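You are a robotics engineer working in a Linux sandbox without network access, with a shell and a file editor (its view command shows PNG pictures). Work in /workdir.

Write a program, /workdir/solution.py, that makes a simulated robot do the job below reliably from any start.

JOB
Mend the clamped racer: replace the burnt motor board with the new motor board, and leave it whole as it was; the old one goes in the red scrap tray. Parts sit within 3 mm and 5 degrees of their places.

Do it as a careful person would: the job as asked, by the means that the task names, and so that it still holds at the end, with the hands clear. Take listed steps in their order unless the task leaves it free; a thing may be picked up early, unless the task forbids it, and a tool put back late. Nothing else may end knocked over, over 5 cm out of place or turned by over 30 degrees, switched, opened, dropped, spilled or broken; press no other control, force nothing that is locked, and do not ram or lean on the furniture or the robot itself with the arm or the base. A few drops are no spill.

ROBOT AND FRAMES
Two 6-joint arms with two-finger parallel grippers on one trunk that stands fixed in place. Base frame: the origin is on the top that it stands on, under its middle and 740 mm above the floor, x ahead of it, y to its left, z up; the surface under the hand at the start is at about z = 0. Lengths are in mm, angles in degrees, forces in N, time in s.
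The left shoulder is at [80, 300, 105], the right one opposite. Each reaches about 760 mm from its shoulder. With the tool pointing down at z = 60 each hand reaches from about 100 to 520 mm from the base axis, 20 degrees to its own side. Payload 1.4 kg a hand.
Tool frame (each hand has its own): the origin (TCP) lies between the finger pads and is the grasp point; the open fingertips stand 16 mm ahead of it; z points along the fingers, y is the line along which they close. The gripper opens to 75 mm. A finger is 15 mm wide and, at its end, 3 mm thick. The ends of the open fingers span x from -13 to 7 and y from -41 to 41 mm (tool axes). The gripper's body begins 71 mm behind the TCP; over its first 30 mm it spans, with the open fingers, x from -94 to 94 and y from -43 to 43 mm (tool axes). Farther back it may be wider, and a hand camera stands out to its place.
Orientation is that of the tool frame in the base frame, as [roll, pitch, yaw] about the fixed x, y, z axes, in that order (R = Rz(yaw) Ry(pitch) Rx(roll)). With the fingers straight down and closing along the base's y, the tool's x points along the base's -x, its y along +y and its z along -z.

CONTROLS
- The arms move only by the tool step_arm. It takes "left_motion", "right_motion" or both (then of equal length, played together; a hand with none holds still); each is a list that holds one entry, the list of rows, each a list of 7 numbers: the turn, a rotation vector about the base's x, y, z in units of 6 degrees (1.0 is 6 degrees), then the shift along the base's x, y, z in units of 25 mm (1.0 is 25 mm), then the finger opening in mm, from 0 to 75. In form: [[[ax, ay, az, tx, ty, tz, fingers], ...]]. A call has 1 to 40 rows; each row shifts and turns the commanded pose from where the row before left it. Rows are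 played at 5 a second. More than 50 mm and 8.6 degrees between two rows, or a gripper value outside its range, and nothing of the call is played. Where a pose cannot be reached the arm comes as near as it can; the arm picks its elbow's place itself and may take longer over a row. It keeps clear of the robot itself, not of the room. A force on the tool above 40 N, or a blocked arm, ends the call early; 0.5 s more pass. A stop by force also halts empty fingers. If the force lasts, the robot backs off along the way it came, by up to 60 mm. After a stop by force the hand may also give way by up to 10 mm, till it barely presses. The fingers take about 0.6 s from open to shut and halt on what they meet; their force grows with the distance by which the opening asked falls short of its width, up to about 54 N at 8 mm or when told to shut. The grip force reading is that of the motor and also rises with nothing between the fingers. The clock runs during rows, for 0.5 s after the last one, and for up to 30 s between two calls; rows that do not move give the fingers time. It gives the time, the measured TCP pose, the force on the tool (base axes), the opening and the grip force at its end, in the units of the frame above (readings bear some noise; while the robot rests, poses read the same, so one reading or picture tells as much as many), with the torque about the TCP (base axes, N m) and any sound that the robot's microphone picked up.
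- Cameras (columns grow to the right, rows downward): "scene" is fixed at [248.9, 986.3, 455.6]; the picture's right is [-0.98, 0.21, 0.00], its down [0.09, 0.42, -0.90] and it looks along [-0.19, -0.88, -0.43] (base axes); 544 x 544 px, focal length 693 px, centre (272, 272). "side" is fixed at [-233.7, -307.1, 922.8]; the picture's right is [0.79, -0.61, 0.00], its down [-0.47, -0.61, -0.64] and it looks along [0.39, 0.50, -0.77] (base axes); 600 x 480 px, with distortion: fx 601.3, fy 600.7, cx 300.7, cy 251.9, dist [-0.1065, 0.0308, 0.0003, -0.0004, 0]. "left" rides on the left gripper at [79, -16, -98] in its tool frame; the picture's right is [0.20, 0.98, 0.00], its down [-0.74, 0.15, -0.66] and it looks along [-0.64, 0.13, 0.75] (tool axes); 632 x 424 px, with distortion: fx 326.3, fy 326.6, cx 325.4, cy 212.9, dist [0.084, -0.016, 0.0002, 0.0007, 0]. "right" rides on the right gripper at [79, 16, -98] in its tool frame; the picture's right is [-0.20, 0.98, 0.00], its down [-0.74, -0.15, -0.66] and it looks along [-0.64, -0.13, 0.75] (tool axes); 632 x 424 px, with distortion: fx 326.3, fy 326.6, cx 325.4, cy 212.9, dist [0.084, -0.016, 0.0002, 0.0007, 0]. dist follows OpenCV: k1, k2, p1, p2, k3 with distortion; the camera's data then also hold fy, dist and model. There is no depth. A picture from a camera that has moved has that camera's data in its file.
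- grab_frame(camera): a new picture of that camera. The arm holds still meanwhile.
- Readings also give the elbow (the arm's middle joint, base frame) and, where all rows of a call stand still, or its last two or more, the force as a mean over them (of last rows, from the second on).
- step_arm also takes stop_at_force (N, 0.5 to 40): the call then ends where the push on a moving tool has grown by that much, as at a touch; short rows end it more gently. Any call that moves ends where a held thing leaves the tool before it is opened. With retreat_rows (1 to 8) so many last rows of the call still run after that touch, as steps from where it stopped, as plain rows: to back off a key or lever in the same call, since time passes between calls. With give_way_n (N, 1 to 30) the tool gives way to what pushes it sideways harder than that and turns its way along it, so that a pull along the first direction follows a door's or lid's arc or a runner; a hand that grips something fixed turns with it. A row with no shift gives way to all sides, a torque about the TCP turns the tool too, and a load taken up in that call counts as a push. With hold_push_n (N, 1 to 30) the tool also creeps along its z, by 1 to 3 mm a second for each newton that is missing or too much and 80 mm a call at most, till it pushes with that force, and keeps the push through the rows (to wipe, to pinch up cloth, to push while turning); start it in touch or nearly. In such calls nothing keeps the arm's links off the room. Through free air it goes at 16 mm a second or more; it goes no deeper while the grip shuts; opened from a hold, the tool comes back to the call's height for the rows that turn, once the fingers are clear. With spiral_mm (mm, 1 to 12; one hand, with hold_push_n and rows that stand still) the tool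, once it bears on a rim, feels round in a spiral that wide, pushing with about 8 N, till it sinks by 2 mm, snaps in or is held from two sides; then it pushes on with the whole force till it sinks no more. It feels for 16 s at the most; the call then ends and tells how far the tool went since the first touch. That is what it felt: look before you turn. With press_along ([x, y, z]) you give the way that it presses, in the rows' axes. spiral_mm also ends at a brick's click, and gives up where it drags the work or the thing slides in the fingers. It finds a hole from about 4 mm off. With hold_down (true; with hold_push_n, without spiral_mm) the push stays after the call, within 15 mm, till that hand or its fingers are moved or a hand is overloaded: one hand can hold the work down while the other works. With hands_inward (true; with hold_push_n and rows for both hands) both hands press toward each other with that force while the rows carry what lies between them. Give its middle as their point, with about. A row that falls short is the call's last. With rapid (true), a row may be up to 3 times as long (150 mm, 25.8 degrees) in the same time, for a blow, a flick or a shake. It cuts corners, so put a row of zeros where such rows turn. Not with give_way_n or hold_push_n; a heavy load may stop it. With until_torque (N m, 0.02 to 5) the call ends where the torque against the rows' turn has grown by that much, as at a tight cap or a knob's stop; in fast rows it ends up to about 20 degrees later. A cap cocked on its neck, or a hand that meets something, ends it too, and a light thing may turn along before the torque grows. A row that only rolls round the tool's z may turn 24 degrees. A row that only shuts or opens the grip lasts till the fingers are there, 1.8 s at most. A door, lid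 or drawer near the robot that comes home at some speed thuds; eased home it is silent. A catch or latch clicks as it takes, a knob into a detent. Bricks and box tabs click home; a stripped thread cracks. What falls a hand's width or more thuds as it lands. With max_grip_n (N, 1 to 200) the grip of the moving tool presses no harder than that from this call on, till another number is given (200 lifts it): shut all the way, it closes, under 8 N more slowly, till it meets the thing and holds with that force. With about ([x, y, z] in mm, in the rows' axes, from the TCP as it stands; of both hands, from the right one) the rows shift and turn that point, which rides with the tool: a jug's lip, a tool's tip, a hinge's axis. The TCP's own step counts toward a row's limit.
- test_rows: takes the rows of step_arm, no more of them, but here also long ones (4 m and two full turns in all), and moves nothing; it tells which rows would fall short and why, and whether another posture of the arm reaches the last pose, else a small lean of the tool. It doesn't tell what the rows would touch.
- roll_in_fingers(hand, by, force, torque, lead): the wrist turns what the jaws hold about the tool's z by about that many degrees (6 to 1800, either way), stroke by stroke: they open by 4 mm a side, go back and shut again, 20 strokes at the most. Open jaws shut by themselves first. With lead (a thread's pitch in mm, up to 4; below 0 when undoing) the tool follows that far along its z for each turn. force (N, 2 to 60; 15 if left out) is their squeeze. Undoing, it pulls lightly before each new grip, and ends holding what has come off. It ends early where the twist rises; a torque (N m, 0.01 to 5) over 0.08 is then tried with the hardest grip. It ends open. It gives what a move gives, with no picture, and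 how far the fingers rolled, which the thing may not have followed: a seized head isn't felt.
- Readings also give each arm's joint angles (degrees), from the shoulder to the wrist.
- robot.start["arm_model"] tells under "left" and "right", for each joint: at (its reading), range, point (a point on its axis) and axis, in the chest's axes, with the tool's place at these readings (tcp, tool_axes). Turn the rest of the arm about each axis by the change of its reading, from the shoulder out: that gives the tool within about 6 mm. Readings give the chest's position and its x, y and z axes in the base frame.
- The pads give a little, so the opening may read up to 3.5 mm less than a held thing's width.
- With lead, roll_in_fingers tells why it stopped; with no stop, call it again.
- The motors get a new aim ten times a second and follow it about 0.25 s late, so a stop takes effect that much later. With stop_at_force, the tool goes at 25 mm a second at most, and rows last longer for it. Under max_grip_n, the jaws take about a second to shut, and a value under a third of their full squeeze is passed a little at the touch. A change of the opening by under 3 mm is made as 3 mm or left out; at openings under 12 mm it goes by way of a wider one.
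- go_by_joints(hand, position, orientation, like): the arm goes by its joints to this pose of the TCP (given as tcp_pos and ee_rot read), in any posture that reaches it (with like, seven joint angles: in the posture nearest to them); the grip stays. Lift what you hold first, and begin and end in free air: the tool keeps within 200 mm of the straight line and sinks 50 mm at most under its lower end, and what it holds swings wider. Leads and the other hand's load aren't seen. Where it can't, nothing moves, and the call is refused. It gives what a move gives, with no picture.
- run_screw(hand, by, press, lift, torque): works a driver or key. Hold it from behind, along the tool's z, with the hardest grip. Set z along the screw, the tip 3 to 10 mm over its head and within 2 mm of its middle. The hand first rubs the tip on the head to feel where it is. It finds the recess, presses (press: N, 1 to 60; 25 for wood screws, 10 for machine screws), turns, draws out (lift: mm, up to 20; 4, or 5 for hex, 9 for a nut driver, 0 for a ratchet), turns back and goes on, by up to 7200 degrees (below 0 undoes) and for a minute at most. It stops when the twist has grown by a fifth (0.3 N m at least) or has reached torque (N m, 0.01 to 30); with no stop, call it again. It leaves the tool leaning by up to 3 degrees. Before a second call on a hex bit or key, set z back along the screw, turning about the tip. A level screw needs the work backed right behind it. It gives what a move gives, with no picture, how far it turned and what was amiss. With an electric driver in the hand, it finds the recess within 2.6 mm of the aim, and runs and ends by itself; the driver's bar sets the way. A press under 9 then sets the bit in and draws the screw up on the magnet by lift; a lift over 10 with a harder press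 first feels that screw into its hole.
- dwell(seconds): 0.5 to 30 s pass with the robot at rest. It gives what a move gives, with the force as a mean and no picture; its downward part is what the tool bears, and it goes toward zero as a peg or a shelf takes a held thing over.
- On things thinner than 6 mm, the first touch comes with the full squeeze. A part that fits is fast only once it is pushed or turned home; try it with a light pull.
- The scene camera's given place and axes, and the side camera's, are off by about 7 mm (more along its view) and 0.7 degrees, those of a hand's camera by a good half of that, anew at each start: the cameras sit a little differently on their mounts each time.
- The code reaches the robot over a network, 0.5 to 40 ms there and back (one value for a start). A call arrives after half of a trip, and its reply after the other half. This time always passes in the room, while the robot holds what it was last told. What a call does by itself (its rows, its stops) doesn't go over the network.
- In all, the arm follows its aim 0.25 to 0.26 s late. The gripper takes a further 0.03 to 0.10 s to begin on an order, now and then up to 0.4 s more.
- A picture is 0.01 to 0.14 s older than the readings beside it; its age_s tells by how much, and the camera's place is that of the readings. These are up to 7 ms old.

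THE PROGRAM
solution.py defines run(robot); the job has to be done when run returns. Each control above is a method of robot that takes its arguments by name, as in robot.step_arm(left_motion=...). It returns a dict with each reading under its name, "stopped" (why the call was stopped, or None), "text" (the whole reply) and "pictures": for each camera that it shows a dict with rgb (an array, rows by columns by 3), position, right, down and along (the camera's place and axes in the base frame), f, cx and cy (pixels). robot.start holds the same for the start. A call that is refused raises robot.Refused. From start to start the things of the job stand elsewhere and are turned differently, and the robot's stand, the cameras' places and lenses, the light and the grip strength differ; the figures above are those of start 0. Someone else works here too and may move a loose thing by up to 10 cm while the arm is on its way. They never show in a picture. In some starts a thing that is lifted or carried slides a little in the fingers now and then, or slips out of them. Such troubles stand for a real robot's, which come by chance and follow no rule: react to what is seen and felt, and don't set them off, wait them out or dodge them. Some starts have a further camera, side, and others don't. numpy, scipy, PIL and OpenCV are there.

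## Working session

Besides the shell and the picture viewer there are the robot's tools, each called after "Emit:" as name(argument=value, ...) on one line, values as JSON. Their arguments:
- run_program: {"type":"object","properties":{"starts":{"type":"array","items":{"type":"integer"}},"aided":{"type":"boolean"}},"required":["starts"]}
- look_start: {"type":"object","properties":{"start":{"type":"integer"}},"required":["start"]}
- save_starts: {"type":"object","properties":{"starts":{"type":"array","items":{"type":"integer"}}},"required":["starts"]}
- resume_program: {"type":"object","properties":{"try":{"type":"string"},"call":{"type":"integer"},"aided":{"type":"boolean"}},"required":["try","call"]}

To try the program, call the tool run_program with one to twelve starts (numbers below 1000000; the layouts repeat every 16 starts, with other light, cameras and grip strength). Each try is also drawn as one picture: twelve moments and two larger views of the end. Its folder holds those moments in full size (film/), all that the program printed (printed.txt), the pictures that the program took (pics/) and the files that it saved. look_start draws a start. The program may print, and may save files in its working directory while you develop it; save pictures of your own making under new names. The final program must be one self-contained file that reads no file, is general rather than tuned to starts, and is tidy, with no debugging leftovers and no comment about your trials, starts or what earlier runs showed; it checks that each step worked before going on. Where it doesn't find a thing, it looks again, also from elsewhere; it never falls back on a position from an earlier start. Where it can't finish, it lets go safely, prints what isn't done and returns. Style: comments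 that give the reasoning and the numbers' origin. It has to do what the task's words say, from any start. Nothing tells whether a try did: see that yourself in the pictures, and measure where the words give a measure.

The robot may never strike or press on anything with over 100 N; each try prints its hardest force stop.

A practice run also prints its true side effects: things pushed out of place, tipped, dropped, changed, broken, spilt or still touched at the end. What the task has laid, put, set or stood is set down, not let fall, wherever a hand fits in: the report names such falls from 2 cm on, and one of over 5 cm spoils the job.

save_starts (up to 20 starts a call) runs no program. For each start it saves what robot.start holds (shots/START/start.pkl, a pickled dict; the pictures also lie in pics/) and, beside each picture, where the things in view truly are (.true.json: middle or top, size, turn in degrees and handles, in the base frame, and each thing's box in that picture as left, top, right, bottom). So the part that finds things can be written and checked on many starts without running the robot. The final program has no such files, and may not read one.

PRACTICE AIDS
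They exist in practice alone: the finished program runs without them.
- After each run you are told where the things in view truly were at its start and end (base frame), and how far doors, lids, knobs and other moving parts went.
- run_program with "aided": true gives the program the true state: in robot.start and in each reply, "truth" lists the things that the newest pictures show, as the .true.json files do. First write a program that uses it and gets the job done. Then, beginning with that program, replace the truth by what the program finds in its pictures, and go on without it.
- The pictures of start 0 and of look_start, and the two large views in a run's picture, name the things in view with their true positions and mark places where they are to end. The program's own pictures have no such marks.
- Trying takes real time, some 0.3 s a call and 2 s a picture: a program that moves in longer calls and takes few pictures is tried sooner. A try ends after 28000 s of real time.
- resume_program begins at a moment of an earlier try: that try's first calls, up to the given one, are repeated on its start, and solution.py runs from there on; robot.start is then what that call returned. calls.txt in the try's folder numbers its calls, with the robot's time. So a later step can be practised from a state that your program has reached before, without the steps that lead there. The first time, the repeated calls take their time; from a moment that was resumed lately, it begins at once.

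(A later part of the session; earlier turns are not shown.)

```bash
cd /workdir && cat src/c_vision.py
```

```text
# ------------------------------------------------------------------------------------ seeing

def likeness(rgb, paint):
    """How well each pixel shows the paint, from 0 to 1; hue hardly changes with the light."""
    flat = np.ascontiguousarray(rgb, np.float32).reshape(-1, 1, 3)
    hue, saturation, value = cv2.cvtColor(flat, cv2.COLOR_RGB2HSV).reshape(-1, 3).T
    middle, width, least = HUES[paint]
    saturation = saturation * value / (value + 8)   # grain makes near black look coloured
    return (np.clip((width - np.abs(wrap(hue - middle))) / 8 + 0.5, 0, 1)
            * np.clip((saturation - least) / 0.12 + 0.5, 0, 1)
            * np.clip((value - 16) / 10, 0, 1)).reshape(rgb.shape[:-1])


def camera_pose(picture):
    axes = np.array([picture['right'], picture['down'], picture['along']], float).T
    return pose(picture['position'], Rotation.from_matrix(axes).as_matrix())


def planes_of(solids, T):
    return [solid.planes @ inverse(T) for solid in solids]


class View:
    """A picture of a hand's camera, with the place it was taken from."""

    def __init__(self, arm, picture):
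        self.arm, self.angles, self.gap = arm, arm.angles, arm.gap
        self.rgb = np.asarray(picture['rgb'], np.float32)
        self.focal = np.array([picture['f'], picture.get('fy', picture['f'])], float)
        self.centre = np.array([picture['cx'], picture['cy']], float)
        self.lens = np.array(picture.get('dist', np.zeros(5)), float)
        self.hand = hand_solids(self.gap)
        self.refresh()

    def refresh(self):
        """Take up the arm's newest calibration."""
        self.tool = self.arm.true_pose(self.angles)
        self.place = self.tool @ self.arm.mount
        self.eye, self.to_camera = self.place[:3, 3], inverse(self.place)
        self.fingers = planes_of(self.hand, self.tool)

    def project(self, points):
        P = apply(self.to_camera, points)
        x, y = (P[..., k] / np.maximum(P[..., 2], 1.0) for k in (0, 1))
        k1, k2, p1, p2, k3 = self.lens
        r2 = np.minimum(x * x + y * y, 2.5)   # the polynomial folds back far outside the picture
        k = 1 + r2 * (k1 + r2 * (k2 + r2 * k3))
        return np.stack([x * k + 2 * p1 * x * y + p2 * (r2 + 2 * x * x),
                         y * k + 2 * p2 * x * y + p1 * (r2 + 2 * y * y)], -1) * self.focal + self.centre

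    def ground(self, pixel, z):
        """Where a pixel's ray comes down to height z, or None."""
        flat = np.reshape((pixel - self.centre) / self.focal, (1, 1, 2))
        ray = self.place[:3, :3] @ np.r_[cv2.undistortPoints(flat, np.eye(3), self.lens).ravel(), 1]
        return self.eye + ray * (z - self.eye[2]) / ray[2] if ray[2] < -0.1 else None

    def sample(self, pixels, image=None):
        pixels = pixels.astype(np.float32)
        return cv2.remap(self.rgb if image is None else image, pixels[..., 0], pixels[..., 1],
                         cv2.INTER_LINEAR)

    def shows(self, points, screens):
        """Which points lie in the picture with none of the screens (sets of planes) in front."""
        pixels = self.project(points)
        seen = np.all((pixels > 4) & (pixels < np.array(self.rgb.shape[1::-1]) - 5), -1)
        seen &= apply(self.to_camera, points)[..., 2] > 20
        rays = points[seen] - self.eye
        free = np.ones(len(rays), bool)
        for planes in screens:
            # Clip each ray by the planes. They are set 0.3 mm in, or a body would hide its skin.
            speed = rays @ planes[:, :3].T
            at = -(planes @ np.r_[self.eye, 1] + 0.3) / np.where(speed == 0, 1e-9, speed)
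            free &= np.where(speed < 0, at, 0).max(1).clip(0) >= np.where(speed < 0, 1, at).min(1).clip(None, 1)
        seen[seen] = free
        return seen


def trace(view, outline, T):
    """Points about 3 pixels apart along an outline: in the model's frame and in the picture,
    the inward normal there, and the share of a full step that each stands for."""
    P = apply(view.to_camera @ T, outline.points)
    flat = P[:, :2] / np.maximum(P[:, 2:], 10)
    ring = np.arange(len(P))
    if outline.bulky:
        ring = cv2.convexHull(flat.astype(np.float32), returnPoints=False).ravel()
    following = np.roll(ring, -1)
    sense = np.sign(np.sum(flat[ring, 0] * flat[following, 1] - flat[ring, 1] * flat[following, 0]))
    if outline.sides is not None:
        ring, following = ring[outline.sides], following[outline.sides]
    steps = length(flat[following] - flat[ring]) * view.focal[0] / 3
    counts = np.clip(np.round(steps - 0.5), 1, 80).astype(int)
    first, last = (outline.points[np.repeat(k, counts)] for k in (ring, following))
    points = first + (last - first) * np.concatenate([np.arange(1, n + 1) / (n + 1) for n in counts])[:, None]
    pixels = view.project(apply(T, points))
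    along = view.project(apply(T, points + 0.01 * (last - first))) - pixels
    normals = sense * np.c_[-along[:, 1], along[:, 0]] / (length(along)[:, None] + 1e-12)
    return points, pixels, normals, np.repeat(np.minimum(steps / counts, 1), counts)


def find_edges(view, outline, pixels, normals, reach):
    """The best edge along each normal, to a fraction of a pixel, and the trust in it (0 to 1)."""
    reach = min(reach, outline.reach)
    offsets = np.arange(-reach - 3, reach + 3.01, 0.5)
    line = pixels[:, None] + offsets[:, None] * normals[:, None]
    beside = np.c_[-normals[:, 1], normals[:, 0]][:, None]
    rgb = sum(view.sample(line + k * beside) for k in (-1, 0, 1)) / 3
    slope = 2 * gaussian_filter1d(rgb @ np.float32(MIXES[outline.kind]), 1.6, axis=1, order=1)
    contrast = slope / (gaussian_filter1d(rgb.max(2), 4, axis=1) + 15)
    score = np.minimum(contrast, 0.25 + 0.1 * contrast)   # among clear edges, nearness decides
    for paint, shift in ((outline.inner, -5), (outline.outer, 5)):
        if paint:
            score = score * np.roll(likeness(rgb, paint), shift, 1)
    peak = (slope >= np.roll(slope, 1, 1)) & (slope > np.roll(slope, -1, 1)) & (np.abs(offsets) <= reach)
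    best = np.argmax(np.where(peak, score * (1 - 0.5 * (offsets / reach) ** 2), -1), 1)
    rows, best = np.arange(len(best)), best.clip(1, len(offsets) - 2)
    a, b, c = (slope[rows, best + k] for k in (-1, 0, 1))
    offset = offsets[best] + 0.5 * np.clip(0.5 * (a - c) / np.minimum(a - 2 * b + c, -1e-6), -1, 1)
    return (pixels + offset[:, None] * normals,
            np.clip((score[rows, best] * peak[rows, best] - 0.015) / 0.06, 0, 1))


class Fit:
    """A model laid over a picture, by robust least squares on the distances to its edges.

    The pose starts at start (else at guess) and is drawn toward guess, which is good to about
    shift mm and tilt degrees. reaches are the search widths in pixels, round by round.
    Results: pose, spread (its covariance), match (the share of the outline in view that has an
    edge within a pixel) and amount (that outline's length in steps of 3 pixels).
    """

    def __init__(self, view, outlines, solids, screens, guess, shift, tilt, start=None,
                 reaches=(10, 7, 5, 4, 3, 2, 2), pivot=None):
        pivot = guess[:3, 3] if pivot is None else pivot
        # Blur makes all outlines of one kind look a little larger or smaller, by about half a
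        # pixel; that is fitted as well, so that it is not taken for nearness.
        kinds = sorted({outline.kind for outline in outlines})
        prior = np.diag(1 / np.r_[[shift] * 3, [tilt] * 3, [0.5] * len(kinds)] ** 2)
        state = np.zeros(6 + len(kinds))
        if start is not None:
            state[:6] = difference(start, guess)
        self.pose, self.spread, self.match, self.amount = guess, None, 0.0, 0.0
        for reach in reaches:
            T = moved(guess, state, pivot)
            found = self.edges(view, outlines, T, screens + planes_of(solids, T), reach, kinds)
            if found is None:
                return
            points, targets, normals, trust, share, kind = found
            for k in range(4):
                world = apply(moved(guess, state, pivot), points)
                pixels = view.project(world)
                slope = np.stack([((view.project(world + 0.01 * axis) - pixels) * normals).sum(1) / 0.01
                                  for axis in np.eye(3)], 1)
                jacobian = np.c_[slope, np.radians(np.cross(world - pivot - state[:3], slope)), kind]
                miss = ((targets - pixels) * normals).sum(1) - kind @ state[6:]
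                scale = max(0.45, reach / (3 + k))
                weighted = jacobian.T * trust * share / (1 + (miss / scale) ** 2) ** 2 / (2 * scale) ** 2
                firmness = weighted @ jacobian + prior
                state = state + np.linalg.solve(firmness, weighted @ miss - prior @ state)
        self.pose, self.spread = moved(guess, state, pivot), np.linalg.inv(firmness)[:6, :6]
        self.amount = share[(np.abs(miss) < 1) & (trust > 0.2)].sum()
        self.match = self.amount / share.sum()

    @staticmethod
    def edges(view, outlines, T, screens, reach, kinds):
        traces = [trace(view, outline, T) for outline in outlines]
        seen = view.shows(apply(T, np.vstack([points for points, *_ in traces])), screens)
        masks = np.split(seen, np.cumsum([len(points) for points, *_ in traces]))
        found = []
        for outline, traced, mask in zip(outlines, traces, masks):
            if mask.any():
                points, pixels, normals, share = (values[mask] for values in traced)
                targets, trust = find_edges(view, outline, pixels, normals, reach)
                kind = np.eye(len(kinds))[[kinds.index(outline.kind)] * len(points)]
                found.append((points, targets, normals, trust, share, kind))
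        return [np.concatenate(column) for column in zip(*found)] if found else None


def match_face(view, thing, guess, span, yaws, screens):
    """Slide and turn the thing's top face over the picture, within span mm of the guess.
    Returns the best pose and its score, which is 1 for a perfect match."""
    cell = max(thing.half) / 24
    size = int(1.35 * length(thing.half) / cell)
    steps = np.arange(-size - int(span / cell), size + int(span / cell) + 1) * cell
    X, Y = np.meshgrid(steps, steps)
    points = apply(guess, np.stack([X, Y, np.full_like(X, thing.height)], -1))
    paint = likeness(view.sample(view.project(points)), thing.paint)
    plane = np.float32((paint - 0.4) * view.shows(points, screens))   # what is hidden counts 0
    results = []
    for yaw in yaws:
        face = np.zeros((2 * size + 1, 2 * size + 1), np.float32)
        for polygon, weight in thing.patches:
            corners = (apply(pose(yaw=yaw), polygon)[:, :2] / cell + size) * 16
            cv2.fillPoly(face, [corners.round().astype(np.int32)], float(weight), shift=4)
        scores = cv2.matchTemplate(plane, cv2.GaussianBlur(face, (0, 0), 0.8), cv2.TM_CCORR)
        _, score, _, (column, row) = cv2.minMaxLoc(scores)
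        results.append((score / (0.6 * face[face > 0].sum() - 0.4 * face[face < 0].sum()),
                        steps[column + size], steps[row + size], yaw))
    score, x, y, yaw = max(results)
    return guess @ pose([x, y, 0], yaw=yaw), score


def read_lettering(view, thing, T):
    """T, turned by half a turn if the lettering reads better that way round."""
    rows, columns = thing.lettering.shape
    Y, X = np.meshgrid((columns - 1) / 2 - np.arange(columns), (rows - 1) / 2 - np.arange(rows))
    red = view.sample(view.project(apply(T, np.stack([X, Y, np.full_like(X, thing.height)], -1))))[..., 0]
    return T if np.sum((red - red[::-1, ::-1]) * thing.lettering) >= 0 else T @ pose(yaw=180)


def paint_spots(view, thing, floor):
    """The places, on a floor of that height, of patches of the thing's paint and rough size."""
    mask = np.uint8(likeness(cv2.blur(view.rgb, (3, 3)), thing.paint) > 0.5)
    mask = cv2.morphologyEx(mask, cv2.MORPH_CLOSE, np.ones((5, 5), np.uint8))
    _, _, stats, centres = cv2.connectedComponentsWithStats(mask)
    out = []
    for area, pixel in sorted(zip(stats[1:, 4], centres[1:]), key=lambda blob: -blob[0])[:8]:
        point = view.ground(pixel, floor + 0.8 * thing.height)
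        if point is None or length(point - view.eye) > SIGHT:
            continue
        distance = length(point - view.eye)
        expected = 4 * thing.half.prod() * (view.eye[2] - point[2]) / distance
        # Fingers may hide most of it; its sides and the picture's rim make it look larger.
        if 0.25 < area * (distance / view.focal[0]) ** 2 / expected < 6:
            out.append(np.r_[point[:2], floor])
    return out


SIGHT = 560   # farther off, a board is under 25 pixels wide
```

```bash
cd /workdir && cat src/d_arm.py src/e_table.py
```

```text
# ------------------------------------------------------------------------------------ moving

class Arm:
    """One arm. Poses given to it and by it are true ones, as far as its calibration goes."""

    def __init__(self, robot, side):
        self.robot, self.side = robot, side
        model, chest = robot.start['arm_model'][side], np.array(robot.start['chest position'])
        self.joints = [k for k, axis in enumerate(model['axis']) if np.any(axis)]
        self.zero, axes, points, ranges = (np.array(model[key], float)[self.joints]
                                           for key in ('at', 'axis', 'point', 'range'))
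        self.axes, self.points = axes / length(axes)[:, None], points + chest
        self.limits = ranges + [2, -2]   # friction puts the command a little beyond the reading
        self.end = pose(np.array(model['tcp']) + chest,
                        Rotation.from_matrix(np.array(model['tool_axes']).T).as_matrix())
        self.base = self.points[0, :2]
        self.offsets = np.zeros(6)   # true joint angles less the read ones
        self.order = 75.0            # the opening last asked for
        self.load = None             # the part in the fingers
        self.read(robot.start)
        self.given_mount = inverse(self.chain(self.angles)[0]) @ camera_pose(robot.start['pictures'][side])
        self.mount = self.given_mount

    def chain(self, angles, in_tool=np.eye(4)):
        """The pose of the tool, or of a frame fixed to it, and its change with each joint."""
        T, axes, points = np.eye(4), [], []
        for axis, point, angle in zip(self.axes, self.points, angles - self.zero):
            axes.append(T[:3, :3] @ axis)
            points.append(apply(T, point))
            R = turn(axis * angle)
            T = T @ pose(point - R @ point, R)
        T = T @ self.end @ in_tool
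        return T, np.c_[np.radians(np.cross(axes, T[:3, 3] - points)), axes].T

    def solve(self, T, angles, offsets, limits):
        """Joint readings for a pose. At a joint's limit the tool leans and keeps its place."""
        weights = np.array([1, 1, 1, 0.4, 0.4, 0.4])
        angles = np.clip(angles, *limits.T)
        for _ in range(30):
            now, jacobian = self.chain(angles + offsets)
            step = lsq_linear(jacobian * weights[:, None], difference(T, now) * weights,
                              np.clip(limits.T - angles, -20, 20), method='bvls').x
            angles = angles + step
            if np.abs(step).max() < 0.01:
                break
        return angles

    def true_pose(self, angles):
        return self.chain(angles + self.offsets)[0]

    @property
    def tool(self):
        return self.true_pose(self.angles)

    def bearing(self, places):
        away = np.asarray(places)[..., :2] - self.base
        return np.degrees(np.arctan2(away[..., 1], away[..., 0]))

    def posture(self, T):
        """Joint readings for a pose with the fingers roughly down, wherever the arm is now."""
        bearing = self.bearing(T[:3, 3])
        wrist = wrap(yaw_of(T @ pose(axes=DOWN)) - bearing)
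        seed = np.r_[bearing * self.axes[0, 2], self.zero[1:5], wrist * self.axes[5, 2]]
        return self.solve(T, seed, self.offsets, self.limits)

    def take_reading(self, T, angles):
        """The joint angles are given coarsely; refine them by the tool's pose as it was read."""
        self.angles = self.solve(T, angles, 0, self.limits + [-30, 30])

    def read(self, reply):
        axes = Rotation.from_euler('xyz', reply[self.side + '_ee_rot'], degrees=True).as_matrix()
        self.take_reading(pose(reply[self.side + '_tcp_pos'], axes),
                          np.array(reply[self.side + '_joint angles'], float)[self.joints])
        self.gap, self.squeeze = reply[self.side + '_finger_gap'], reply[self.side + '_gripper_force']
        self.reply = reply

    def look(self):
        picture = self.robot.grab_frame(camera=self.side)['pictures'][self.side]
        self.take_reading(camera_pose(picture) @ inverse(self.given_mount), self.angles)
        return View(self, picture)

    def grips(self, part):
        """Whether the gap fits the part; the pads make it read up to 3.5 mm less."""
        return part.width - 4 < self.gap < part.width + 0.2 and self.squeeze > 5

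    def unload(self):
        """The part is no longer held; where it lies now has to be seen."""
        part = self.load
        part.note(self, self.angles, part.pose)
        part.trusted, self.load = False, None
        return part

    def play(self, steps, **options):
        """Play steps (shift in mm, turn in degrees); returns why they were stopped, if so."""
        rows = [[*map(float, np.r_[step[3:] / 6, step[:3] / 25]), float(self.order)] for step in steps]
        for first in range(0, len(rows), 40):
            try:
                self.read(self.robot.step_arm(**{self.side + '_motion': [rows[first:first + 40]]},
                                              **options))
            except self.robot.Refused as refusal:
                raise Mishap(f'a move was refused: {refusal}')
            if self.load and not self.grips(self.load):
                raise Mishap(f'the {self.unload().name} left the fingers')
            if self.reply['stopped']:
                break
        return self.reply['stopped']

    def path(self, goal, pace):
        """Poses along the straight line to the goal, each with its joint readings as a seed.
        The turn follows the joints, so the wrist goes the way round that its limits allow."""
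        start, end = self.tool, self.posture(goal)
        count = int(np.ceil(max(length(goal[:3, 3] - start[:3, 3]) / pace, 1,
                                np.abs(end - self.angles)[[0, 5]].sum() / 6,
                                length(difference(goal, start)[3:]) / 6)))
        shares = np.arange(1, count + 1)[:, None] / count
        seeds = self.angles + shares * (end - self.angles)
        places = start[:3, 3] + shares * (goal[:3, 3] - start[:3, 3])
        return [(pose(place, self.true_pose(seed)[:3, :3]), seed) for place, seed in zip(places, seeds)]

    def follow(self, path, **options):
        """Rows are steps from the commanded pose, which friction keeps a little apart from the
        read one; stepping by the change of the reading wanted keeps that lead."""
        poses = [self.chain(self.angles)[0]]
        poses += [self.chain(self.solve(T, seed, self.offsets, self.limits))[0] for T, seed in path]
        steps = []
        for before, after in zip(poses, poses[1:]):
            step = difference(after, before)
            parts = int(max(length(step[:3]) / 45, length(step[3:]) / 8)) + 1   # a row's limits
            steps += [step / parts] * parts
        return self.play(steps, **options)

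    def glide(self, goal, pace=25, **options):
        """Go straight to the goal, at pace mm to a row of 0.2 s."""
        return self.follow(self.path(goal, pace), **options)

    def settle(self, goal, within, pace=25):
        """Go to the goal, and repeat for what friction leaves over."""
        for _ in range(3):
            stopped = self.glide(goal, pace)
            if stopped:
                raise Mishap(f'the {self.side} hand was stopped: {stopped}')
            if length(goal[:3, 3] - self.tool[:3, 3]) < within:
                break

    def lower(self, goal, force, beyond=0.0):
        """Go down to the goal, or that far beyond, until something is touched. Returns how high
        above the goal the hand is then. Friction can pass for a touch, so a stop short of the
        goal only counts when a second push gets hardly farther."""
        height = np.inf
        for _ in range(4):
            stopped = self.glide(raised(goal, -beyond), 4, stop_at_force=force)
            before, height = height, self.tool[2, 3] - goal[2, 3]
            if height < 1.5 or (stopped and height > before - 3):
                break
        return height

    def set_fingers(self, opening):
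        self.order = opening
        self.play([np.zeros(6)] * 3)

    def calibrate_mount(self, views):
        """Find the camera's true place on the hand from the fingers, which it always sees.
        Its given axes are good to 0.4 degrees, its given place only to several mm."""
        fits = [(view, Fit(view, finger_outlines(view.gap), [], [], view.tool, 6, 0.4,
                           reaches=(30, 25, 20, 12, 8, 5, 3, 2), pivot=view.eye)) for view in views]
        best = max(fit.match for _, fit in fits)
        if best > 0.6:
            steps = [difference(inverse(fit.pose) @ view.place, self.mount)
                     for view, fit in fits if fit.match > 0.85 * best]
            self.mount = moved(self.mount, np.median(steps, 0), self.mount[:3, 3])
        return best > 0.6


class Calibration:
    """The constant errors of both arms' joint readings, found from what the cameras see: the
    clamped racer never moves, and it and all loose things stand level at a known height."""

    def __init__(self, arms):
        self.arms, self.sightings, self.racer = arms, [], None

    def add(self, view, fit, floor=None):
        """Take in a fit of the racer or, with its floor's height, of a loose thing."""
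        if floor is None and self.racer is None:
            self.racer = pose([*fit.pose[:2, 3], 0], yaw=yaw_of(fit.pose))
        # Backlash and sag add about 1 mm and 0.3 degrees, which tells more at a distance.
        slack = 1 + length(fit.pose[:3, 3] - view.eye) / 300
        spread = fit.spread + np.diag([slack ** 2] * 3 + [0.4 ** 2] * 3)
        rows = [0, 1, 2, 3, 4, 5] if floor is None else [2, 3, 4]
        whiten = np.linalg.inv(np.linalg.cholesky(spread[np.ix_(rows, rows)])) @ np.eye(6)[rows]
        self.sightings.append((view.arm, view.angles, inverse(view.tool) @ fit.pose, floor, whiten))
        for _ in range(3):
            self.improve()
        view.refresh()

    def improve(self):
        """One step of robust least squares on 12 joint errors and the racer's x, y and yaw."""
        prior = np.diag([1 / 2.5] * 12 + [1e-3] * 3)   # the errors are a few degrees
        left, right = [prior], [-prior @ np.r_[self.arms[0].offsets, self.arms[1].offsets, 0, 0, 0]]
        for arm, angles, in_tool, floor, whiten in self.sightings:
            T, jacobian = arm.chain(angles + arm.offsets, in_tool)
            rows, first = np.zeros((6, 15)), 6 * self.arms.index(arm)
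            rows[:, first:first + 6] = jacobian
            if floor is None:
                rows[[0, 1, 5], [12, 13, 14]] = -1
            true = self.racer if floor is None else pose([*T[:2, 3], floor], yaw=yaw_of(T))
            miss = whiten @ difference(true, T)
            weight = (1 + np.mean(miss ** 2) / 4) ** -0.5
            left.append(weight * whiten @ rows)
            right.append(weight * miss)
        step = np.linalg.lstsq(np.vstack(left), np.concatenate(right), rcond=None)[0]
        for k, arm in enumerate(self.arms):
            arm.offsets = arm.offsets + step[6 * k:6 * k + 6]
        if self.racer is not None:
            self.racer = moved(self.racer, np.r_[step[12:14], 0, 0, 0, step[14]], self.racer[:3, 3])


# --------------------------------------------------------------------------- room on the table

class Table:
    """A map of how high things stand, to choose grasps, places and ways that touch nothing."""

    CELL = 4.0
    ORIGIN = np.array([-100.0, -660.0])

    def __init__(self, arms):
        X, Y = np.meshgrid(np.arange(190), np.arange(330))
        self.places = self.ORIGIN + self.CELL * np.stack([X, Y], -1)
        self.votes = np.zeros(X.shape)   # above 0 where bare table was seen
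        self.tints = {}
        # The robot's own mast, on the origin, and the arms' feet, with their plates.
        self.robot = 400.0 * (length(self.places) < 48)
        for arm in arms:
            away = np.abs(self.places - arm.base)
            self.robot += 400.0 * (length(away) < 50) + 8.0 * np.all(away < [40, 105], -1)

    def colours(self, view, screens):
        """The tint of the table's cells in a view, as logs of yellow over blue and of red over
        green, which shadows leave alone; and a weight that falls with the distance."""
        points = np.dstack([self.places, np.zeros(self.votes.shape)])
        logs = np.log(view.sample(view.project(points), cv2.blur(view.rgb, (5, 5))) + 4)
        distance = length(points - view.eye)
        return (logs @ [[0.5, 1], [0.5, -1], [-1, 0]],
                view.shows(points, screens) * (distance < SIGHT) * (200 / distance) ** 2)

    def learn(self, views):
        """Near the robot a camera sees mostly table, which tells its tint in that camera."""
        seen = [self.colours(view, view.fingers) for view in views]
        near = (self.places[..., 0] > 100) & (self.places[..., 0] < 290)
        self.tints[views[0].arm] = np.median(
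            np.vstack([tint[near & (weight > 0)] for tint, weight in seen]), 0)

    def note(self, view, screens):
        """The table's yellow varies by 0.03; the leaflet's paper has 0.13 less of it."""
        tint, weight = self.colours(view, screens)
        alike = np.all(np.abs(tint - self.tints[view.arm] - [0.015, 0]) < [0.08, 0.05], -1)
        self.votes += weight * np.where(alike, 1, -1)

    def note_under(self, part):
        """What a part covers is table, and will be free once it is gone."""
        self.votes[length(self.places - part.pose[:2, 3]) < length(part.half) + 10] = 5

    def known(self, things):
        """The heights of the modelled things alone."""
        heights = np.zeros(self.votes.shape, np.float32)
        for thing in things:
            T = thing.pose
            for solid in thing.solids:
                points, layer = apply(T, solid.points), np.zeros_like(heights)
                cells = np.int32(np.round((points[:, :2] - self.ORIGIN) / self.CELL))
                cv2.fillConvexPoly(layer, cv2.convexHull(cells), float(points[:, 2].max()))
                heights = np.maximum(heights, layer)
        return heights

    def heights(self, things):
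        """All heights. What was never seen bare is taken to rise from its rim as steeply as the
        leaflet on its stand does, 1.5 mm for each mm."""
        known = self.known(things)
        explained = np.uint8((self.votes > 0) | (known > 0))
        # Specks under 28 mm across that pass for table are pictures on the leaflet.
        depth = self.distances(cv2.morphologyEx(explained, cv2.MORPH_OPEN, np.ones((7, 7), np.uint8)) > 0)
        return np.maximum(np.maximum(known, self.robot), 1.5 * np.maximum(depth - self.CELL, 0))

    def distances(self, mask):
        return cv2.distanceTransform(np.uint8(~mask), cv2.DIST_L2, 5) * self.CELL

    def at(self, image, places):
        cells = np.float32((places - self.ORIGIN) / self.CELL)
        return cv2.remap(np.float32(image), cells[..., 0], cells[..., 1], cv2.INTER_LINEAR)

    def room(self, heights, probes, places, yaws):
        """The least room sideways (places by yaws) of probes, whose z is their true height."""
        out = np.full((len(places), len(yaws)), np.inf)
        for z in np.unique(probes[:, 2].round()):
            free = self.distances(heights > z)
            ring = probes[probes[:, 2].round() == z]
            for k, yaw in enumerate(yaws):
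                points = places[:, None] + apply(pose(yaw=yaw), ring)[:, :2]
                out[:, k] = np.minimum(out[:, k], self.at(free, points).min(1))
        return out - self.CELL / 2


def strain(arm, places, yaws):
    """A cost (places by yaws of the tool) for working there with the fingers down. Beyond
    415 mm the hand cannot be both upright and clear of the table; the wrist turns 118 degrees
    either way, of which some are kept for corrections."""
    radius = length(places - arm.base)[:, None]
    wrist = np.abs(wrap(np.asarray(yaws)[None] - arm.bearing(places)[:, None]))
    cost = (np.maximum(radius - 260, 0) / 80) ** 2 + (np.maximum(170 - radius, 0) / 30) ** 2
    return np.where((radius < 415) & (wrist < 106), cost + (wrist / 90) ** 4, np.inf)


def crowding(room):
    """A cost for having less than 30 mm of room, and a high one for having none."""
    return (np.maximum(30 - room, 0) / 14) ** 2 + 20 * (room < 2)
```

```bash
cd /workdir && cat src/f_job.py
```

```text
# ----------------------------------------------------------------------------------- the job

STACK, TRAY, TABLE = 'on the racer', 'in the tray', 'on the table'

# Two rounds of places to look from, for the left hand (the right one's are their mirror image):
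# x, y, z of the TCP, its yaw, and how far the fingers lean forward. Each round covers all of the
# table that the hands can reach. They lie nearer to the robot than the hands start, where
# nothing tall stands.
LOOKOUTS = (((225, 330, 160, 75, 20), (225, 370, 140, -45, 0), (200, 250, 140, -90, 20),
             (150, 130, 180, -105, 10), (200, 170, 160, 30, 10)),
            ((200, 370, 160, 75, 10), (200, 330, 140, -30, 0), (225, 250, 140, -75, 0),
             (200, 130, 160, -120, 0), (225, 130, 160, -90, 0), (225, 210, 160, 45, 10)))
REST = (225, 320, 130, 0, 0)

DETOUR = 6   # the cost of one more grasp, on the scale of strain and crowding


def mirrored(arm, x, y, z, yaw, lean):
    side = np.sign(arm.base[1])
    return pose([x, side * y, z], turn([0, -lean, 0]) @ DOWN, side * yaw)


class Job:
    def __init__(self, robot):
        self.arms = [Arm(robot, 'left'), Arm(robot, 'right')]
        self.calibration, self.table = Calibration(self.arms), Table(self.arms)
        self.racer, self.tray = racer_frame(), scrap_tray()
        self.burnt, self.new = burnt_board(), new_board()
        self.controller, self.canopy = flight_controller(), canopy()
        self.things = [self.racer, self.tray, self.burnt, self.new, self.controller, self.canopy]
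        self.stack = [self.burnt, self.controller, self.canopy]
        self.fitter = None     # the arm that works on the racer
        self.working = None    # the arm that is away from its resting place
        self.shunned = []      # places where setting down did not work
        self.steps = [(self.canopy, TABLE), (self.controller, TABLE), (self.burnt, TRAY),
                      (self.new, STACK), (self.controller, STACK), (self.canopy, STACK)]

    # ---- seeing things

    def others(self, *left_out):
        """The things whose place is known."""
        return [thing for thing in self.things if thing.trusted and thing not in left_out]

    def screens(self, view, *left_out):
        return view.fingers + [planes for thing in self.others(*left_out)
                               for planes in planes_of(thing.solids, thing.pose)]

    def seat(self, height):
        """The level pose at that height over the stack's middle."""
        return levelled(self.racer.pose @ pose([0, 0, height]))

    def fit_racer(self, view, guess, shift, tilt, starts):
        """Fit the frame, with the top part on it, from one start after the other."""
        outlines = self.racer.outlines + [outline.lifted(part.seat) for part in self.stack[-1:]
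                                          for outline in part.outlines if outline.kind != 'hole']
        solids = self.racer.solids + [Solid(solid.points + [0, 0, part.seat])
                                      for part in self.stack for solid in part.solids]
        screens, fits = self.screens(view, self.racer, *self.stack), []
        for start in starts:
            fits.append(Fit(view, outlines, solids, screens, guess, shift, tilt, start))
            if fits[-1].match > 0.8:
                break
        fit = max(fits, key=lambda fit: fit.match * fit.amount, default=None)
        return fit if fit and fit.match > 0.6 and fit.amount > 40 else None

    def note_racer(self, view, fit):
        for thing, height in [(self.racer, 0)] + [(part, part.seat) for part in self.stack]:
            thing.note(view.arm, view.angles, fit.pose @ pose([0, 0, height]))
            thing.trusted = True

    def see_racer(self, view):
        """Sight the racer near where it is known to be."""
        guess = self.calibration.racer
        laden = view.arm.load is not None

        def starts():
            yield guess
            for part in [] if laden else self.stack[-1:]:
                face, _ = match_face(view, part, raised(guess, part.seat), 50, range(-9, 10, 3),
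                                     view.fingers)
                yield raised(face, -part.seat)
            for sx, sy in CORNERS:
                yield pose([3 * sx, 3 * sy, 0]) @ guess

        # A held part hides most of the frame; then the calibration has to supply the tilt.
        fit = self.fit_racer(view, guess, *((3, 0.7) if laden else (15, 4)), starts())
        if fit:
            self.note_racer(view, fit)
            if not laden:
                self.calibration.add(view, fit)
        return fit is not None

    def fit_loose(self, view, thing, floors):
        """All fits of the thing in the view, as (fit, floor). The leaflet shows the same things,
        but its prints do not match a level thing of the true size at the true height."""
        screens, out = self.screens(view, thing), []
        for floor in floors:
            for place in paint_spots(view, thing, floor):
                if floor > TRAY_FLOOR and self.racer.trusted and self.off_racer(place) > 110:
                    continue
                start, score = match_face(view, thing, pose(place), max(thing.half) * 1.2,
                                          range(0, thing.symmetry, 6), screens)
                if score < 0.25:
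                    continue
                distance = length(place - view.eye)
                fit = Fit(view, thing.outlines, thing.solids, screens, start, 5 + distance / 20, 4)
                if fit.match > 0.65 and fit.amount > 25 and tilt_of(fit.pose) < 12:
                    if abs(fit.pose[2, 3] - floor) < 6 + distance / 10:
                        out.append((fit, floor))
        return out

    def off_racer(self, place):
        return length(place[:2] - self.racer.pose[:2, 3])

    def see(self, view, thing):
        """Sight a thing anywhere in the view."""
        if thing in self.stack:
            return self.see_racer(view)
        floors = [0] if thing is self.tray or not thing.sighting else [0, thing.seat]
        fit, floor = max(self.fit_loose(view, thing, floors), default=(None, 0),
                         key=lambda found: found[0].match ** 2 * found[0].amount)
        thing.trusted = fit is not None
        if fit is None:
            return False
        T = fit.pose if thing.lettering is None else read_lettering(view, thing, fit.pose)
        if thing.sighting:   # of its equal poses, keep to the one it had
            change = wrap(yaw_of(thing.pose) - yaw_of(T))
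            T = T @ pose(yaw=thing.symmetry * round(change / thing.symmetry))
        thing.note(view.arm, view.angles, T)
        if thing is self.tray or self.place_of(thing) == TABLE:
            self.calibration.add(view, fit, 0)
        if thing is not self.tray:
            self.table.note_under(thing)
        return True

    def see_held(self, view):
        """Measure how the part lies in the fingers; it may have slid or tipped in them."""
        part, guess = view.arm.load, view.arm.load.pose
        fits = []
        for drop, pitch in ((0, 0), (5, 0), (0, 12), (0, -12), (10, 0), (5, 24), (5, -24)):
            start = moved(guess, np.r_[0, 0, -drop, view.tool[:3, 1] * pitch], guess[:3, 3])
            fits.append(Fit(view, part.outlines, part.solids, view.fingers, guess, 6, 8, start,
                            (16, 12, 8, 5, 3, 2, 2)))
            if fits[-1].match > 0.8:
                break
        fit = max(fits, key=lambda fit: fit.match)
        if fit.match > 0.6:
            part.note(view.arm, view.angles, fit.pose)
        return fit.match > 0.6

    def place_of(self, part):
        """Where a part that is not held lies, by its last sighting; None if in no proper place."""
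        T = part.pose
        if part in self.stack:
            return STACK
        if self.tray.trusted and np.all(np.abs((inverse(self.tray.pose) @ T)[:2, 3]) < self.tray.half):
            return TRAY if T[2, 3] < TRAY_FLOOR + 8 and tilt_of(T) < 10 else None
        return TABLE if T[2, 3] < 6 + length(part.in_hand[:3, 3]) / 15 and tilt_of(T) < 8 else None

    def look(self, arm):
        view = arm.look()
        self.table.note(view, self.screens(view))
        return view

    def viewpoints(self, arm, place, wrists):
        """Poses that look at a place from 130 mm up, with the wrist turned by these angles."""
        radius = length(place[:2] - arm.base)
        near = arm.base + (place[:2] - arm.base) * np.clip(radius, 150, 340) / radius
        yaws = arm.bearing(place) + np.array(wrists)
        return [pose([*near, 130], DOWN, yaw) @ pose([25, 0, 0]) for yaw in yaws]

    def find(self, thing):
        """Look for a thing: from here, round where it was, then over the whole table."""
        arms, stops = self.arms, []
        if self.working:
            stops.append((self.working, None))
        if thing.sighting:
            place = thing.pose[:3, 3]
            arms = sorted(arms, key=lambda arm: length(place[:2] - arm.base))
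            stops += [(arms[0], T) for T in self.viewpoints(arms[0], place, (0, 80, -80))]
        stops += [(arm, mirrored(arm, *lookout)) for lookouts in LOOKOUTS for arm in arms
                  for lookout in lookouts]
        for arm, T in stops:
            if T is not None:
                self.travel(arm, T)
            view = self.look(arm)
            if self.see(view, thing):
                return view
        raise GiveUp(f'the {thing.name} is nowhere to be seen')

    # ---- the first look round

    def survey(self):
        views = []
        for lookouts in LOOKOUTS:
            for arm in self.arms:
                own = []
                for lookout in lookouts:
                    self.travel(arm, mirrored(arm, *lookout))
                    own.append(arm.look())
                if not arm.calibrate_mount(own):
                    raise GiveUp(f'the {arm.side} camera does not show its fingers')
                for view in own:
                    view.refresh()
                self.table.learn(own)
                views += own
            if self.discover_racer(views):
                break
        else:
            raise GiveUp('the racer is nowhere to be seen')

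        # Views with the wrist turned well to both sides tell the joints' errors apart.
        place = self.racer.pose[:3, 3]
        self.fitter = min(self.arms, key=lambda arm: length(place[:2] - arm.base))
        for T in self.viewpoints(self.fitter, place, (-75, 0, 75)):
            self.travel(self.fitter, T)
            views.append(self.fitter.look())
            self.see_racer(views[-1])
        for thing in (self.tray, self.new):
            self.discover(thing, views)
        for view in views:
            view.refresh()
            self.table.note(view, self.screens(view))
        for thing in (self.tray, self.new):
            if not thing.trusted:
                self.find(thing)

    def discover_racer(self, views):
        """The racer is found by its canopy, and borne out by the frame round it."""
        found = []
        for view in views:
            for top, _ in self.fit_loose(view, self.canopy, [self.canopy.seat]):
                start = top.pose @ pose([0, 0, -self.canopy.seat])
                fit = self.fit_racer(view, levelled(start), 20, 4, [start])
                if fit:
                    found.append((fit, view))
        if found:
            fit, best = max(found, key=lambda pair: pair[0].match ** 2 * pair[0].amount)
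            self.note_racer(best, fit)
            self.calibration.add(best, fit)
            for view in views:
                if view is not best:
                    view.refresh()
                    if view.shows(self.seat(76)[None, :3, 3], view.fingers)[0]:
                        self.see_racer(view)
        return bool(found)

    def discover(self, thing, views):
        found = []
        for view in views:
            view.refresh()
            found += [(fit.match ** 2 * fit.amount, view) for fit, _ in self.fit_loose(view, thing, [0])]
        if found:
            self.see(max(found, key=lambda pair: pair[0])[1], thing)

    # ---- moving about

    def travel(self, arm, goal):
        """Go to the goal, 12 mm or more above all that lies within the fingers' 65 mm of the way."""
        if self.working not in (None, arm):
            self.rest()
        self.working = arm
        heights = self.table.known([thing for thing in self.things if thing.sighting
                                    and thing is not arm.load])
        size = 2 * int(65 / Table.CELL) + 1
        heights = cv2.dilate(heights, cv2.getStructuringElement(cv2.MORPH_ELLIPSE, (size, size)))
        hang = 16 if arm.load is None else max(16, arm.tool[2, 3] - min(
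            apply(arm.load.pose, solid.points)[:, 2].min() for solid in arm.load.solids))
        path = arm.path(goal, 25)
        places = np.array([arm.tool[:3, 3]] + [T[:3, 3] for T, _ in path])
        needed = np.maximum(self.table.at(heights, places[None, :, :2])[0], 20) + 12 + hang
        # The hand lags, so it starts to climb early: slopes of 1 in 2 at the most.
        needed = (needed - length(places[:, None, :2] - places[:, :2]) / 2).max(1)
        if needed[0] > places[0, 2] + 3:
            arm.settle(raised(arm.tool, needed[0] - places[0, 2]), 5, 15)
        stopped = arm.follow([(raised(T, max(0, z - T[2, 3])), seed)
                              for (T, seed), z in zip(path, needed[1:])])
        if stopped:
            raise Mishap(f'the {arm.side} hand was stopped on its way: {stopped}')
        if length(goal[:3, 3] - arm.tool[:3, 3]) > 8:
            arm.settle(goal, 8, 15)

    def rest(self):
        arm = self.working
        arm.order = 75.0
        self.travel(arm, mirrored(arm, *REST))
        self.working = None

    # ---- choosing grasps and places

    def hand_costs(self, part, heights, places, yaws, floor):
        """For the part at these places and yaws: {(arm, grasp): cost of holding it there}."""
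        out = {}
        for grasp in part.grasps:
            probes = apply(raised(part.grasp(grasp), floor), hand_probes(part.opening))
            cramped = crowding(self.table.room(heights, probes, places, yaws))
            out.update({(arm, grasp): cramped + strain(arm, places, yaws + grasp) for arm in self.arms})
        return out

    def place_costs(self, part, heights, places, yaws, floor):
        """The same for setting it down, which needs room for the part as well."""
        rim = np.vstack([solid.points for solid in part.solids] + [disc(0, 0, part.half[0]), disc(0, 0, 8)])
        rim = np.c_[np.unique(rim[:, :2].round(), axis=0)]
        room = self.table.room(heights, np.c_[rim, np.full(len(rim), floor + 2)], places, yaws)
        extra = crowding(room) + sum(20 * (length(places - place) < 45)[:, None] for place in self.shunned)
        costs = self.hand_costs(part, heights, places, yaws, floor)
        return costs, extra

    def route(self, part, goal, direct=True):
        """The best next move toward the goal: (arm, grasp, pose to set it down or STACK).

        Where no grasp serves from here to the goal, the part is set down on the table on the
        way, placed and turned so that the grasp which does serve is an easy one.
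        """
        here, heights = part.pose, self.table.heights(self.others(part))
        place, yaw = here[None, :2, 3], np.array([yaw_of(here)])
        arm = part.sighting[0]
        if arm.load is part:
            takes = {(arm, round(wrap(yaw_of(arm.tool @ pose(axes=DOWN)) - yaw[0]) / 90) % 4 * 90): 0.0}
        elif part in self.stack:
            takes = {(self.fitter, 0): 0.0}
        else:
            takes = {key: cost[0, 0] for key, cost in
                     self.hand_costs(part, heights, place, yaw, here[2, 3]).items()}

        yaws, options = np.arange(0.0, 360, 15) + yaw_of(self.racer.pose), []
        effort = np.abs(wrap(yaws - yaw)) / 180

        def offer(costs, extra, places, floor):
            for key, cost in takes.items():
                total = cost + costs[key] + extra + effort
                row, column = np.unravel_index(np.argmin(total), total.shape)
                options.append((total[row, column], *key, pose([*places[row], floor], yaw=yaws[column])))

        finishers = {(self.fitter, 0): 0.0}   # the grasps that serve at the goal, and their cost there
        if goal == TRAY:
            inside = [(x, y, 0) for x in range(-20, 21, 10) for y in range(-30, 31, 10)]
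            places = apply(self.tray.pose, inside)[:, :2]
            costs, extra = self.place_costs(part, heights, places, yaws, TRAY_FLOOR)
            finishers = {key: np.min(cost + extra) for key, cost in costs.items()}
            if direct:
                offer(costs, extra, places, TRAY_FLOOR)
        elif goal == STACK and direct and (self.fitter, 0) in takes:
            options.append((takes[self.fitter, 0], self.fitter, 0, STACK))

        least = DETOUR + min(takes.values()) + min(finishers.values())
        if all(option[0] > least for option in options):
            places = self.table.places[::4, ::4][(heights == 0)[::4, ::4]]
            places = places[np.min([length(places - arm.base) for arm in self.arms], 0) < 400]
            costs, extra = self.place_costs(part, heights, places, yaws, 0)
            onward = np.min([costs[key] + cost for key, cost in finishers.items()], 0)
            offer(costs, extra + onward + DETOUR + length(places - place)[:, None] / 100, places, 0)

        best = min(options, key=lambda option: option[0], default=(np.inf,))
        if not np.isfinite(best[0]):
            raise Mishap(f'no hand can take the {part.name} further')
        return best[1:]

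    # ---- handling parts

    def pick(self, arm, part, grasp):
        planned, clear = part.pose, part.height - part.tips + 8

        def goal():
            return (levelled(part.pose) if tilt_of(part.pose) < 5 else part.pose) @ part.grasp(grasp)

        arm.order = part.opening
        self.travel(arm, raised(goal(), clear + 45))
        for _ in range(4):
            if not self.see(self.look(arm), part):
                part.trusted = False
                raise Mishap(f'the {part.name} is not where it was')
            change = difference(part.pose, planned)
            if length(change[:2]) > 30 or abs(change[5]) > 12:
                raise Mishap(f'the {part.name} lies otherwise than planned for')
            miss = difference(raised(goal(), clear), arm.tool)
            if length(miss[:2]) < 3 and abs(miss[2]) < 5 and length(miss[3:]) < 3:
                break
            arm.settle(raised(goal(), clear), 2.5, 12)
        else:
            raise Mishap(f'the hand does not get over the {part.name}')

        if arm.lower(goal(), 8) > 2.5:
            raise Mishap(f'the fingers met something beside the {part.name}')
        # The fingers draw the part into their middle and square to them.
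        x, _, z = (inverse(arm.tool) @ part.pose)[:3, 3]
        in_hand = pose([x, 0, z], inverse(part.grasp(grasp))[:3, :3])
        arm.set_fingers(0.0)
        if not arm.grips(part):
            part.trusted = False
            raise Mishap(f'the fingers shut to {arm.gap} mm, which is not the {part.name}')
        on_posts = part.pose[2, 3] > 30 and self.off_racer(part.pose[:3, 3]) < 15
        arm.load, self.stack = part, [other for other in self.stack if other is not part]
        part.note(arm, arm.angles, arm.tool @ in_hand)
        if on_posts:
            self.draw_off(arm)
        else:
            self.draw_out(arm)

    def draw_off(self, arm):
        """Lift the part straight up until it is clear of the posts."""
        part, top = arm.load, raised(arm.tool, POST_TOP + 12 - arm.load.pose[2, 3])
        for _ in range(3):
            arm.glide(top, 5, stop_at_force=20)
            if part.pose[2, 3] > POST_TOP + 6:
                return
        arm.unload()
        raise Mishap(f'the {part.name} does not come off')

    def draw_out(self, arm):
        """A part that lies close by a motor is drawn aside before it is lifted past it."""
        part = arm.load
        shifts = np.vstack([disc(0, 0, radius)[:, :2] for radius in (0, 10, 20, 30)])
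        probes = np.vstack([apply(arm.tool, hand_probes(arm.gap))]
                           + [apply(raised(part.pose, 6), solid.points) for solid in part.solids])
        room = self.table.room(self.table.heights(self.others(part)), probes, shifts, [0])[:, 0]
        shift = shifts[np.argmax(np.minimum(room, 10) - length(shifts) / 10)]
        if shift.any():
            arm.glide(raised(arm.tool, 8), 5)
            arm.glide(pose([*shift, 0]) @ arm.tool, 5, stop_at_force=10)

    def let_go(self, arm):
        """Open the fingers and lift them clear, to where the camera sees the part well."""
        part = arm.unload()
        arm.set_fingers(part.opening)
        arm.settle(raised(arm.tool, part.height - part.tips + 50), 8, 12)

    def set_down(self, arm, target):
        part = arm.load
        self.travel(arm, raised(target @ inverse(part.in_hand), 25))
        height = arm.lower(target @ inverse(part.in_hand), 5, 12)
        if abs(height) > 4:   # it may have slid in the fingers
            self.see_held(arm.look())
            if arm.lower(target @ inverse(part.in_hand), 5, 12) > 6:
                self.shunned.append(target[:2, 3])
                raise Mishap(f'something lies where the {part.name} was to go')
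        self.let_go(arm)

    def check_tray(self, arm):
        """The tray is loose and may have been moved: see it again before anything is laid in."""
        before = self.tray.pose
        self.travel(arm, self.viewpoints(arm, before[:3, 3], [wrap(yaw_of(arm.tool @ pose(axes=DOWN))
                                                                   - arm.bearing(before[:3, 3])).clip(-60, 60)])[0])
        if not self.see(self.look(arm), self.tray):
            raise Mishap('the tray is not where it was')

    def line_up(self, arm, height, within):
        """Bring the held part over the stack's middle, seeing both in the same picture."""
        part = arm.load
        for _ in range(5):
            view = arm.look()
            if not (self.see_held(view) and self.see_racer(view)):
                raise Mishap(f'the {part.name} and the racer are not both in sight')
            miss = difference(self.seat(height), part.pose)
            if length(miss[:2]) < within and -3 < miss[2] < 1.5 and abs(miss[5]) < 1 and length(miss[3:5]) < 2:
                return
            arm.glide(self.seat(height) @ inverse(part.in_hand), 4, stop_at_force=8)

    def mount(self, arm):
        part = arm.load
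        self.travel(arm, self.seat(POST_TOP + 20) @ inverse(part.in_hand))
        if part.entry < POST_TOP:
            self.line_up(arm, POST_TOP + 5, 2)
            arm.lower(self.seat(part.entry + 8) @ inverse(part.in_hand), 6)
        self.line_up(arm, part.entry + 4, 1)
        goal = self.seat(part.seat) @ inverse(part.in_hand)
        height = arm.lower(goal, 5, 12)
        if height > 2:   # it bears on the posts' tips: feel round for the holes
            arm.play([np.zeros(6)] * 2, hold_push_n=6, spiral_mm=4)
            height = arm.tool[2, 3] - goal[2, 3]
        if 2 < height < part.entry - part.seat - 3:
            height = arm.lower(goal, 8, 15)
        if height > 2.5:
            self.draw_off(arm)
            raise Mishap(f'the {part.name} stays {height:.0f} mm above its seat')
        if part is self.canopy:
            arm.play([np.zeros(6)] * 6, hold_push_n=15)
        self.let_go(arm)

    def check_seat(self, part, view):
        """A part seen in its seat belongs to the stack again."""
        if part not in self.stack and self.off_racer(part.pose[:3, 3]) < 10 and self.see_racer(view):
            miss = difference(part.pose, self.racer.pose @ pose([0, 0, part.seat]))
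            if length(miss[:3]) < 2.5 and length(miss[3:]) < 4:
                self.stack.append(part)

    def bring(self, part, goal):
        """Move a part to its goal, and see it there. After a mishap it is looked for anew."""
        failed_fits = 0
        for _ in range(12):
            try:
                arm = self.working
                if arm is None or arm.load is None:
                    if not part.trusted:
                        self.check_seat(part, self.find(part))
                    if self.place_of(part) == goal:
                        return
                    if goal == TRAY and not self.tray.trusted:
                        self.find(self.tray)
                    arm, grasp, _ = self.route(part, goal)
                    self.pick(arm, part, grasp)
                    failed_fits = 0
                # A part that twice fails to go on is set down, to be taken afresh.
                direct = self.tray.trusted if goal == TRAY else failed_fits < 2
                target = self.route(part, goal, direct)[2]
                if target is STACK:
                    failed_fits += 1
                    self.mount(arm)
                else:
                    if target[2, 3] == TRAY_FLOOR:
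                        self.check_tray(arm)
                        target = self.route(part, goal)[2]
                    self.set_down(arm, target)
            except Mishap as mishap:
                print(f'{mishap}; trying again')
                self.back_off()
        raise GiveUp(f'the {part.name} could not be brought {goal}')

    def back_off(self):
        arm = self.working
        if arm.load is None and arm.gap < arm.order - 5 or arm.load is None and arm.order == 0:
            arm.set_fingers(60.0)
        arm.glide(raised(arm.tool, max(0, 105 - arm.tool[2, 3])), 10)

    def work(self):
        self.survey()
        while self.steps:
            self.bring(*self.steps[0])
            self.steps.pop(0)
        self.rest()


def run(robot):
    job = Job(robot)
    try:
        job.work()
        print('Done: the new motor board is in the racer, the burnt one in the tray.')
    except (GiveUp, Mishap) as reason:
        print(f'Stopped: {reason}.')
        print('Not done:', '; '.join(f'{part.name} {goal}' for part, goal in job.steps))
```

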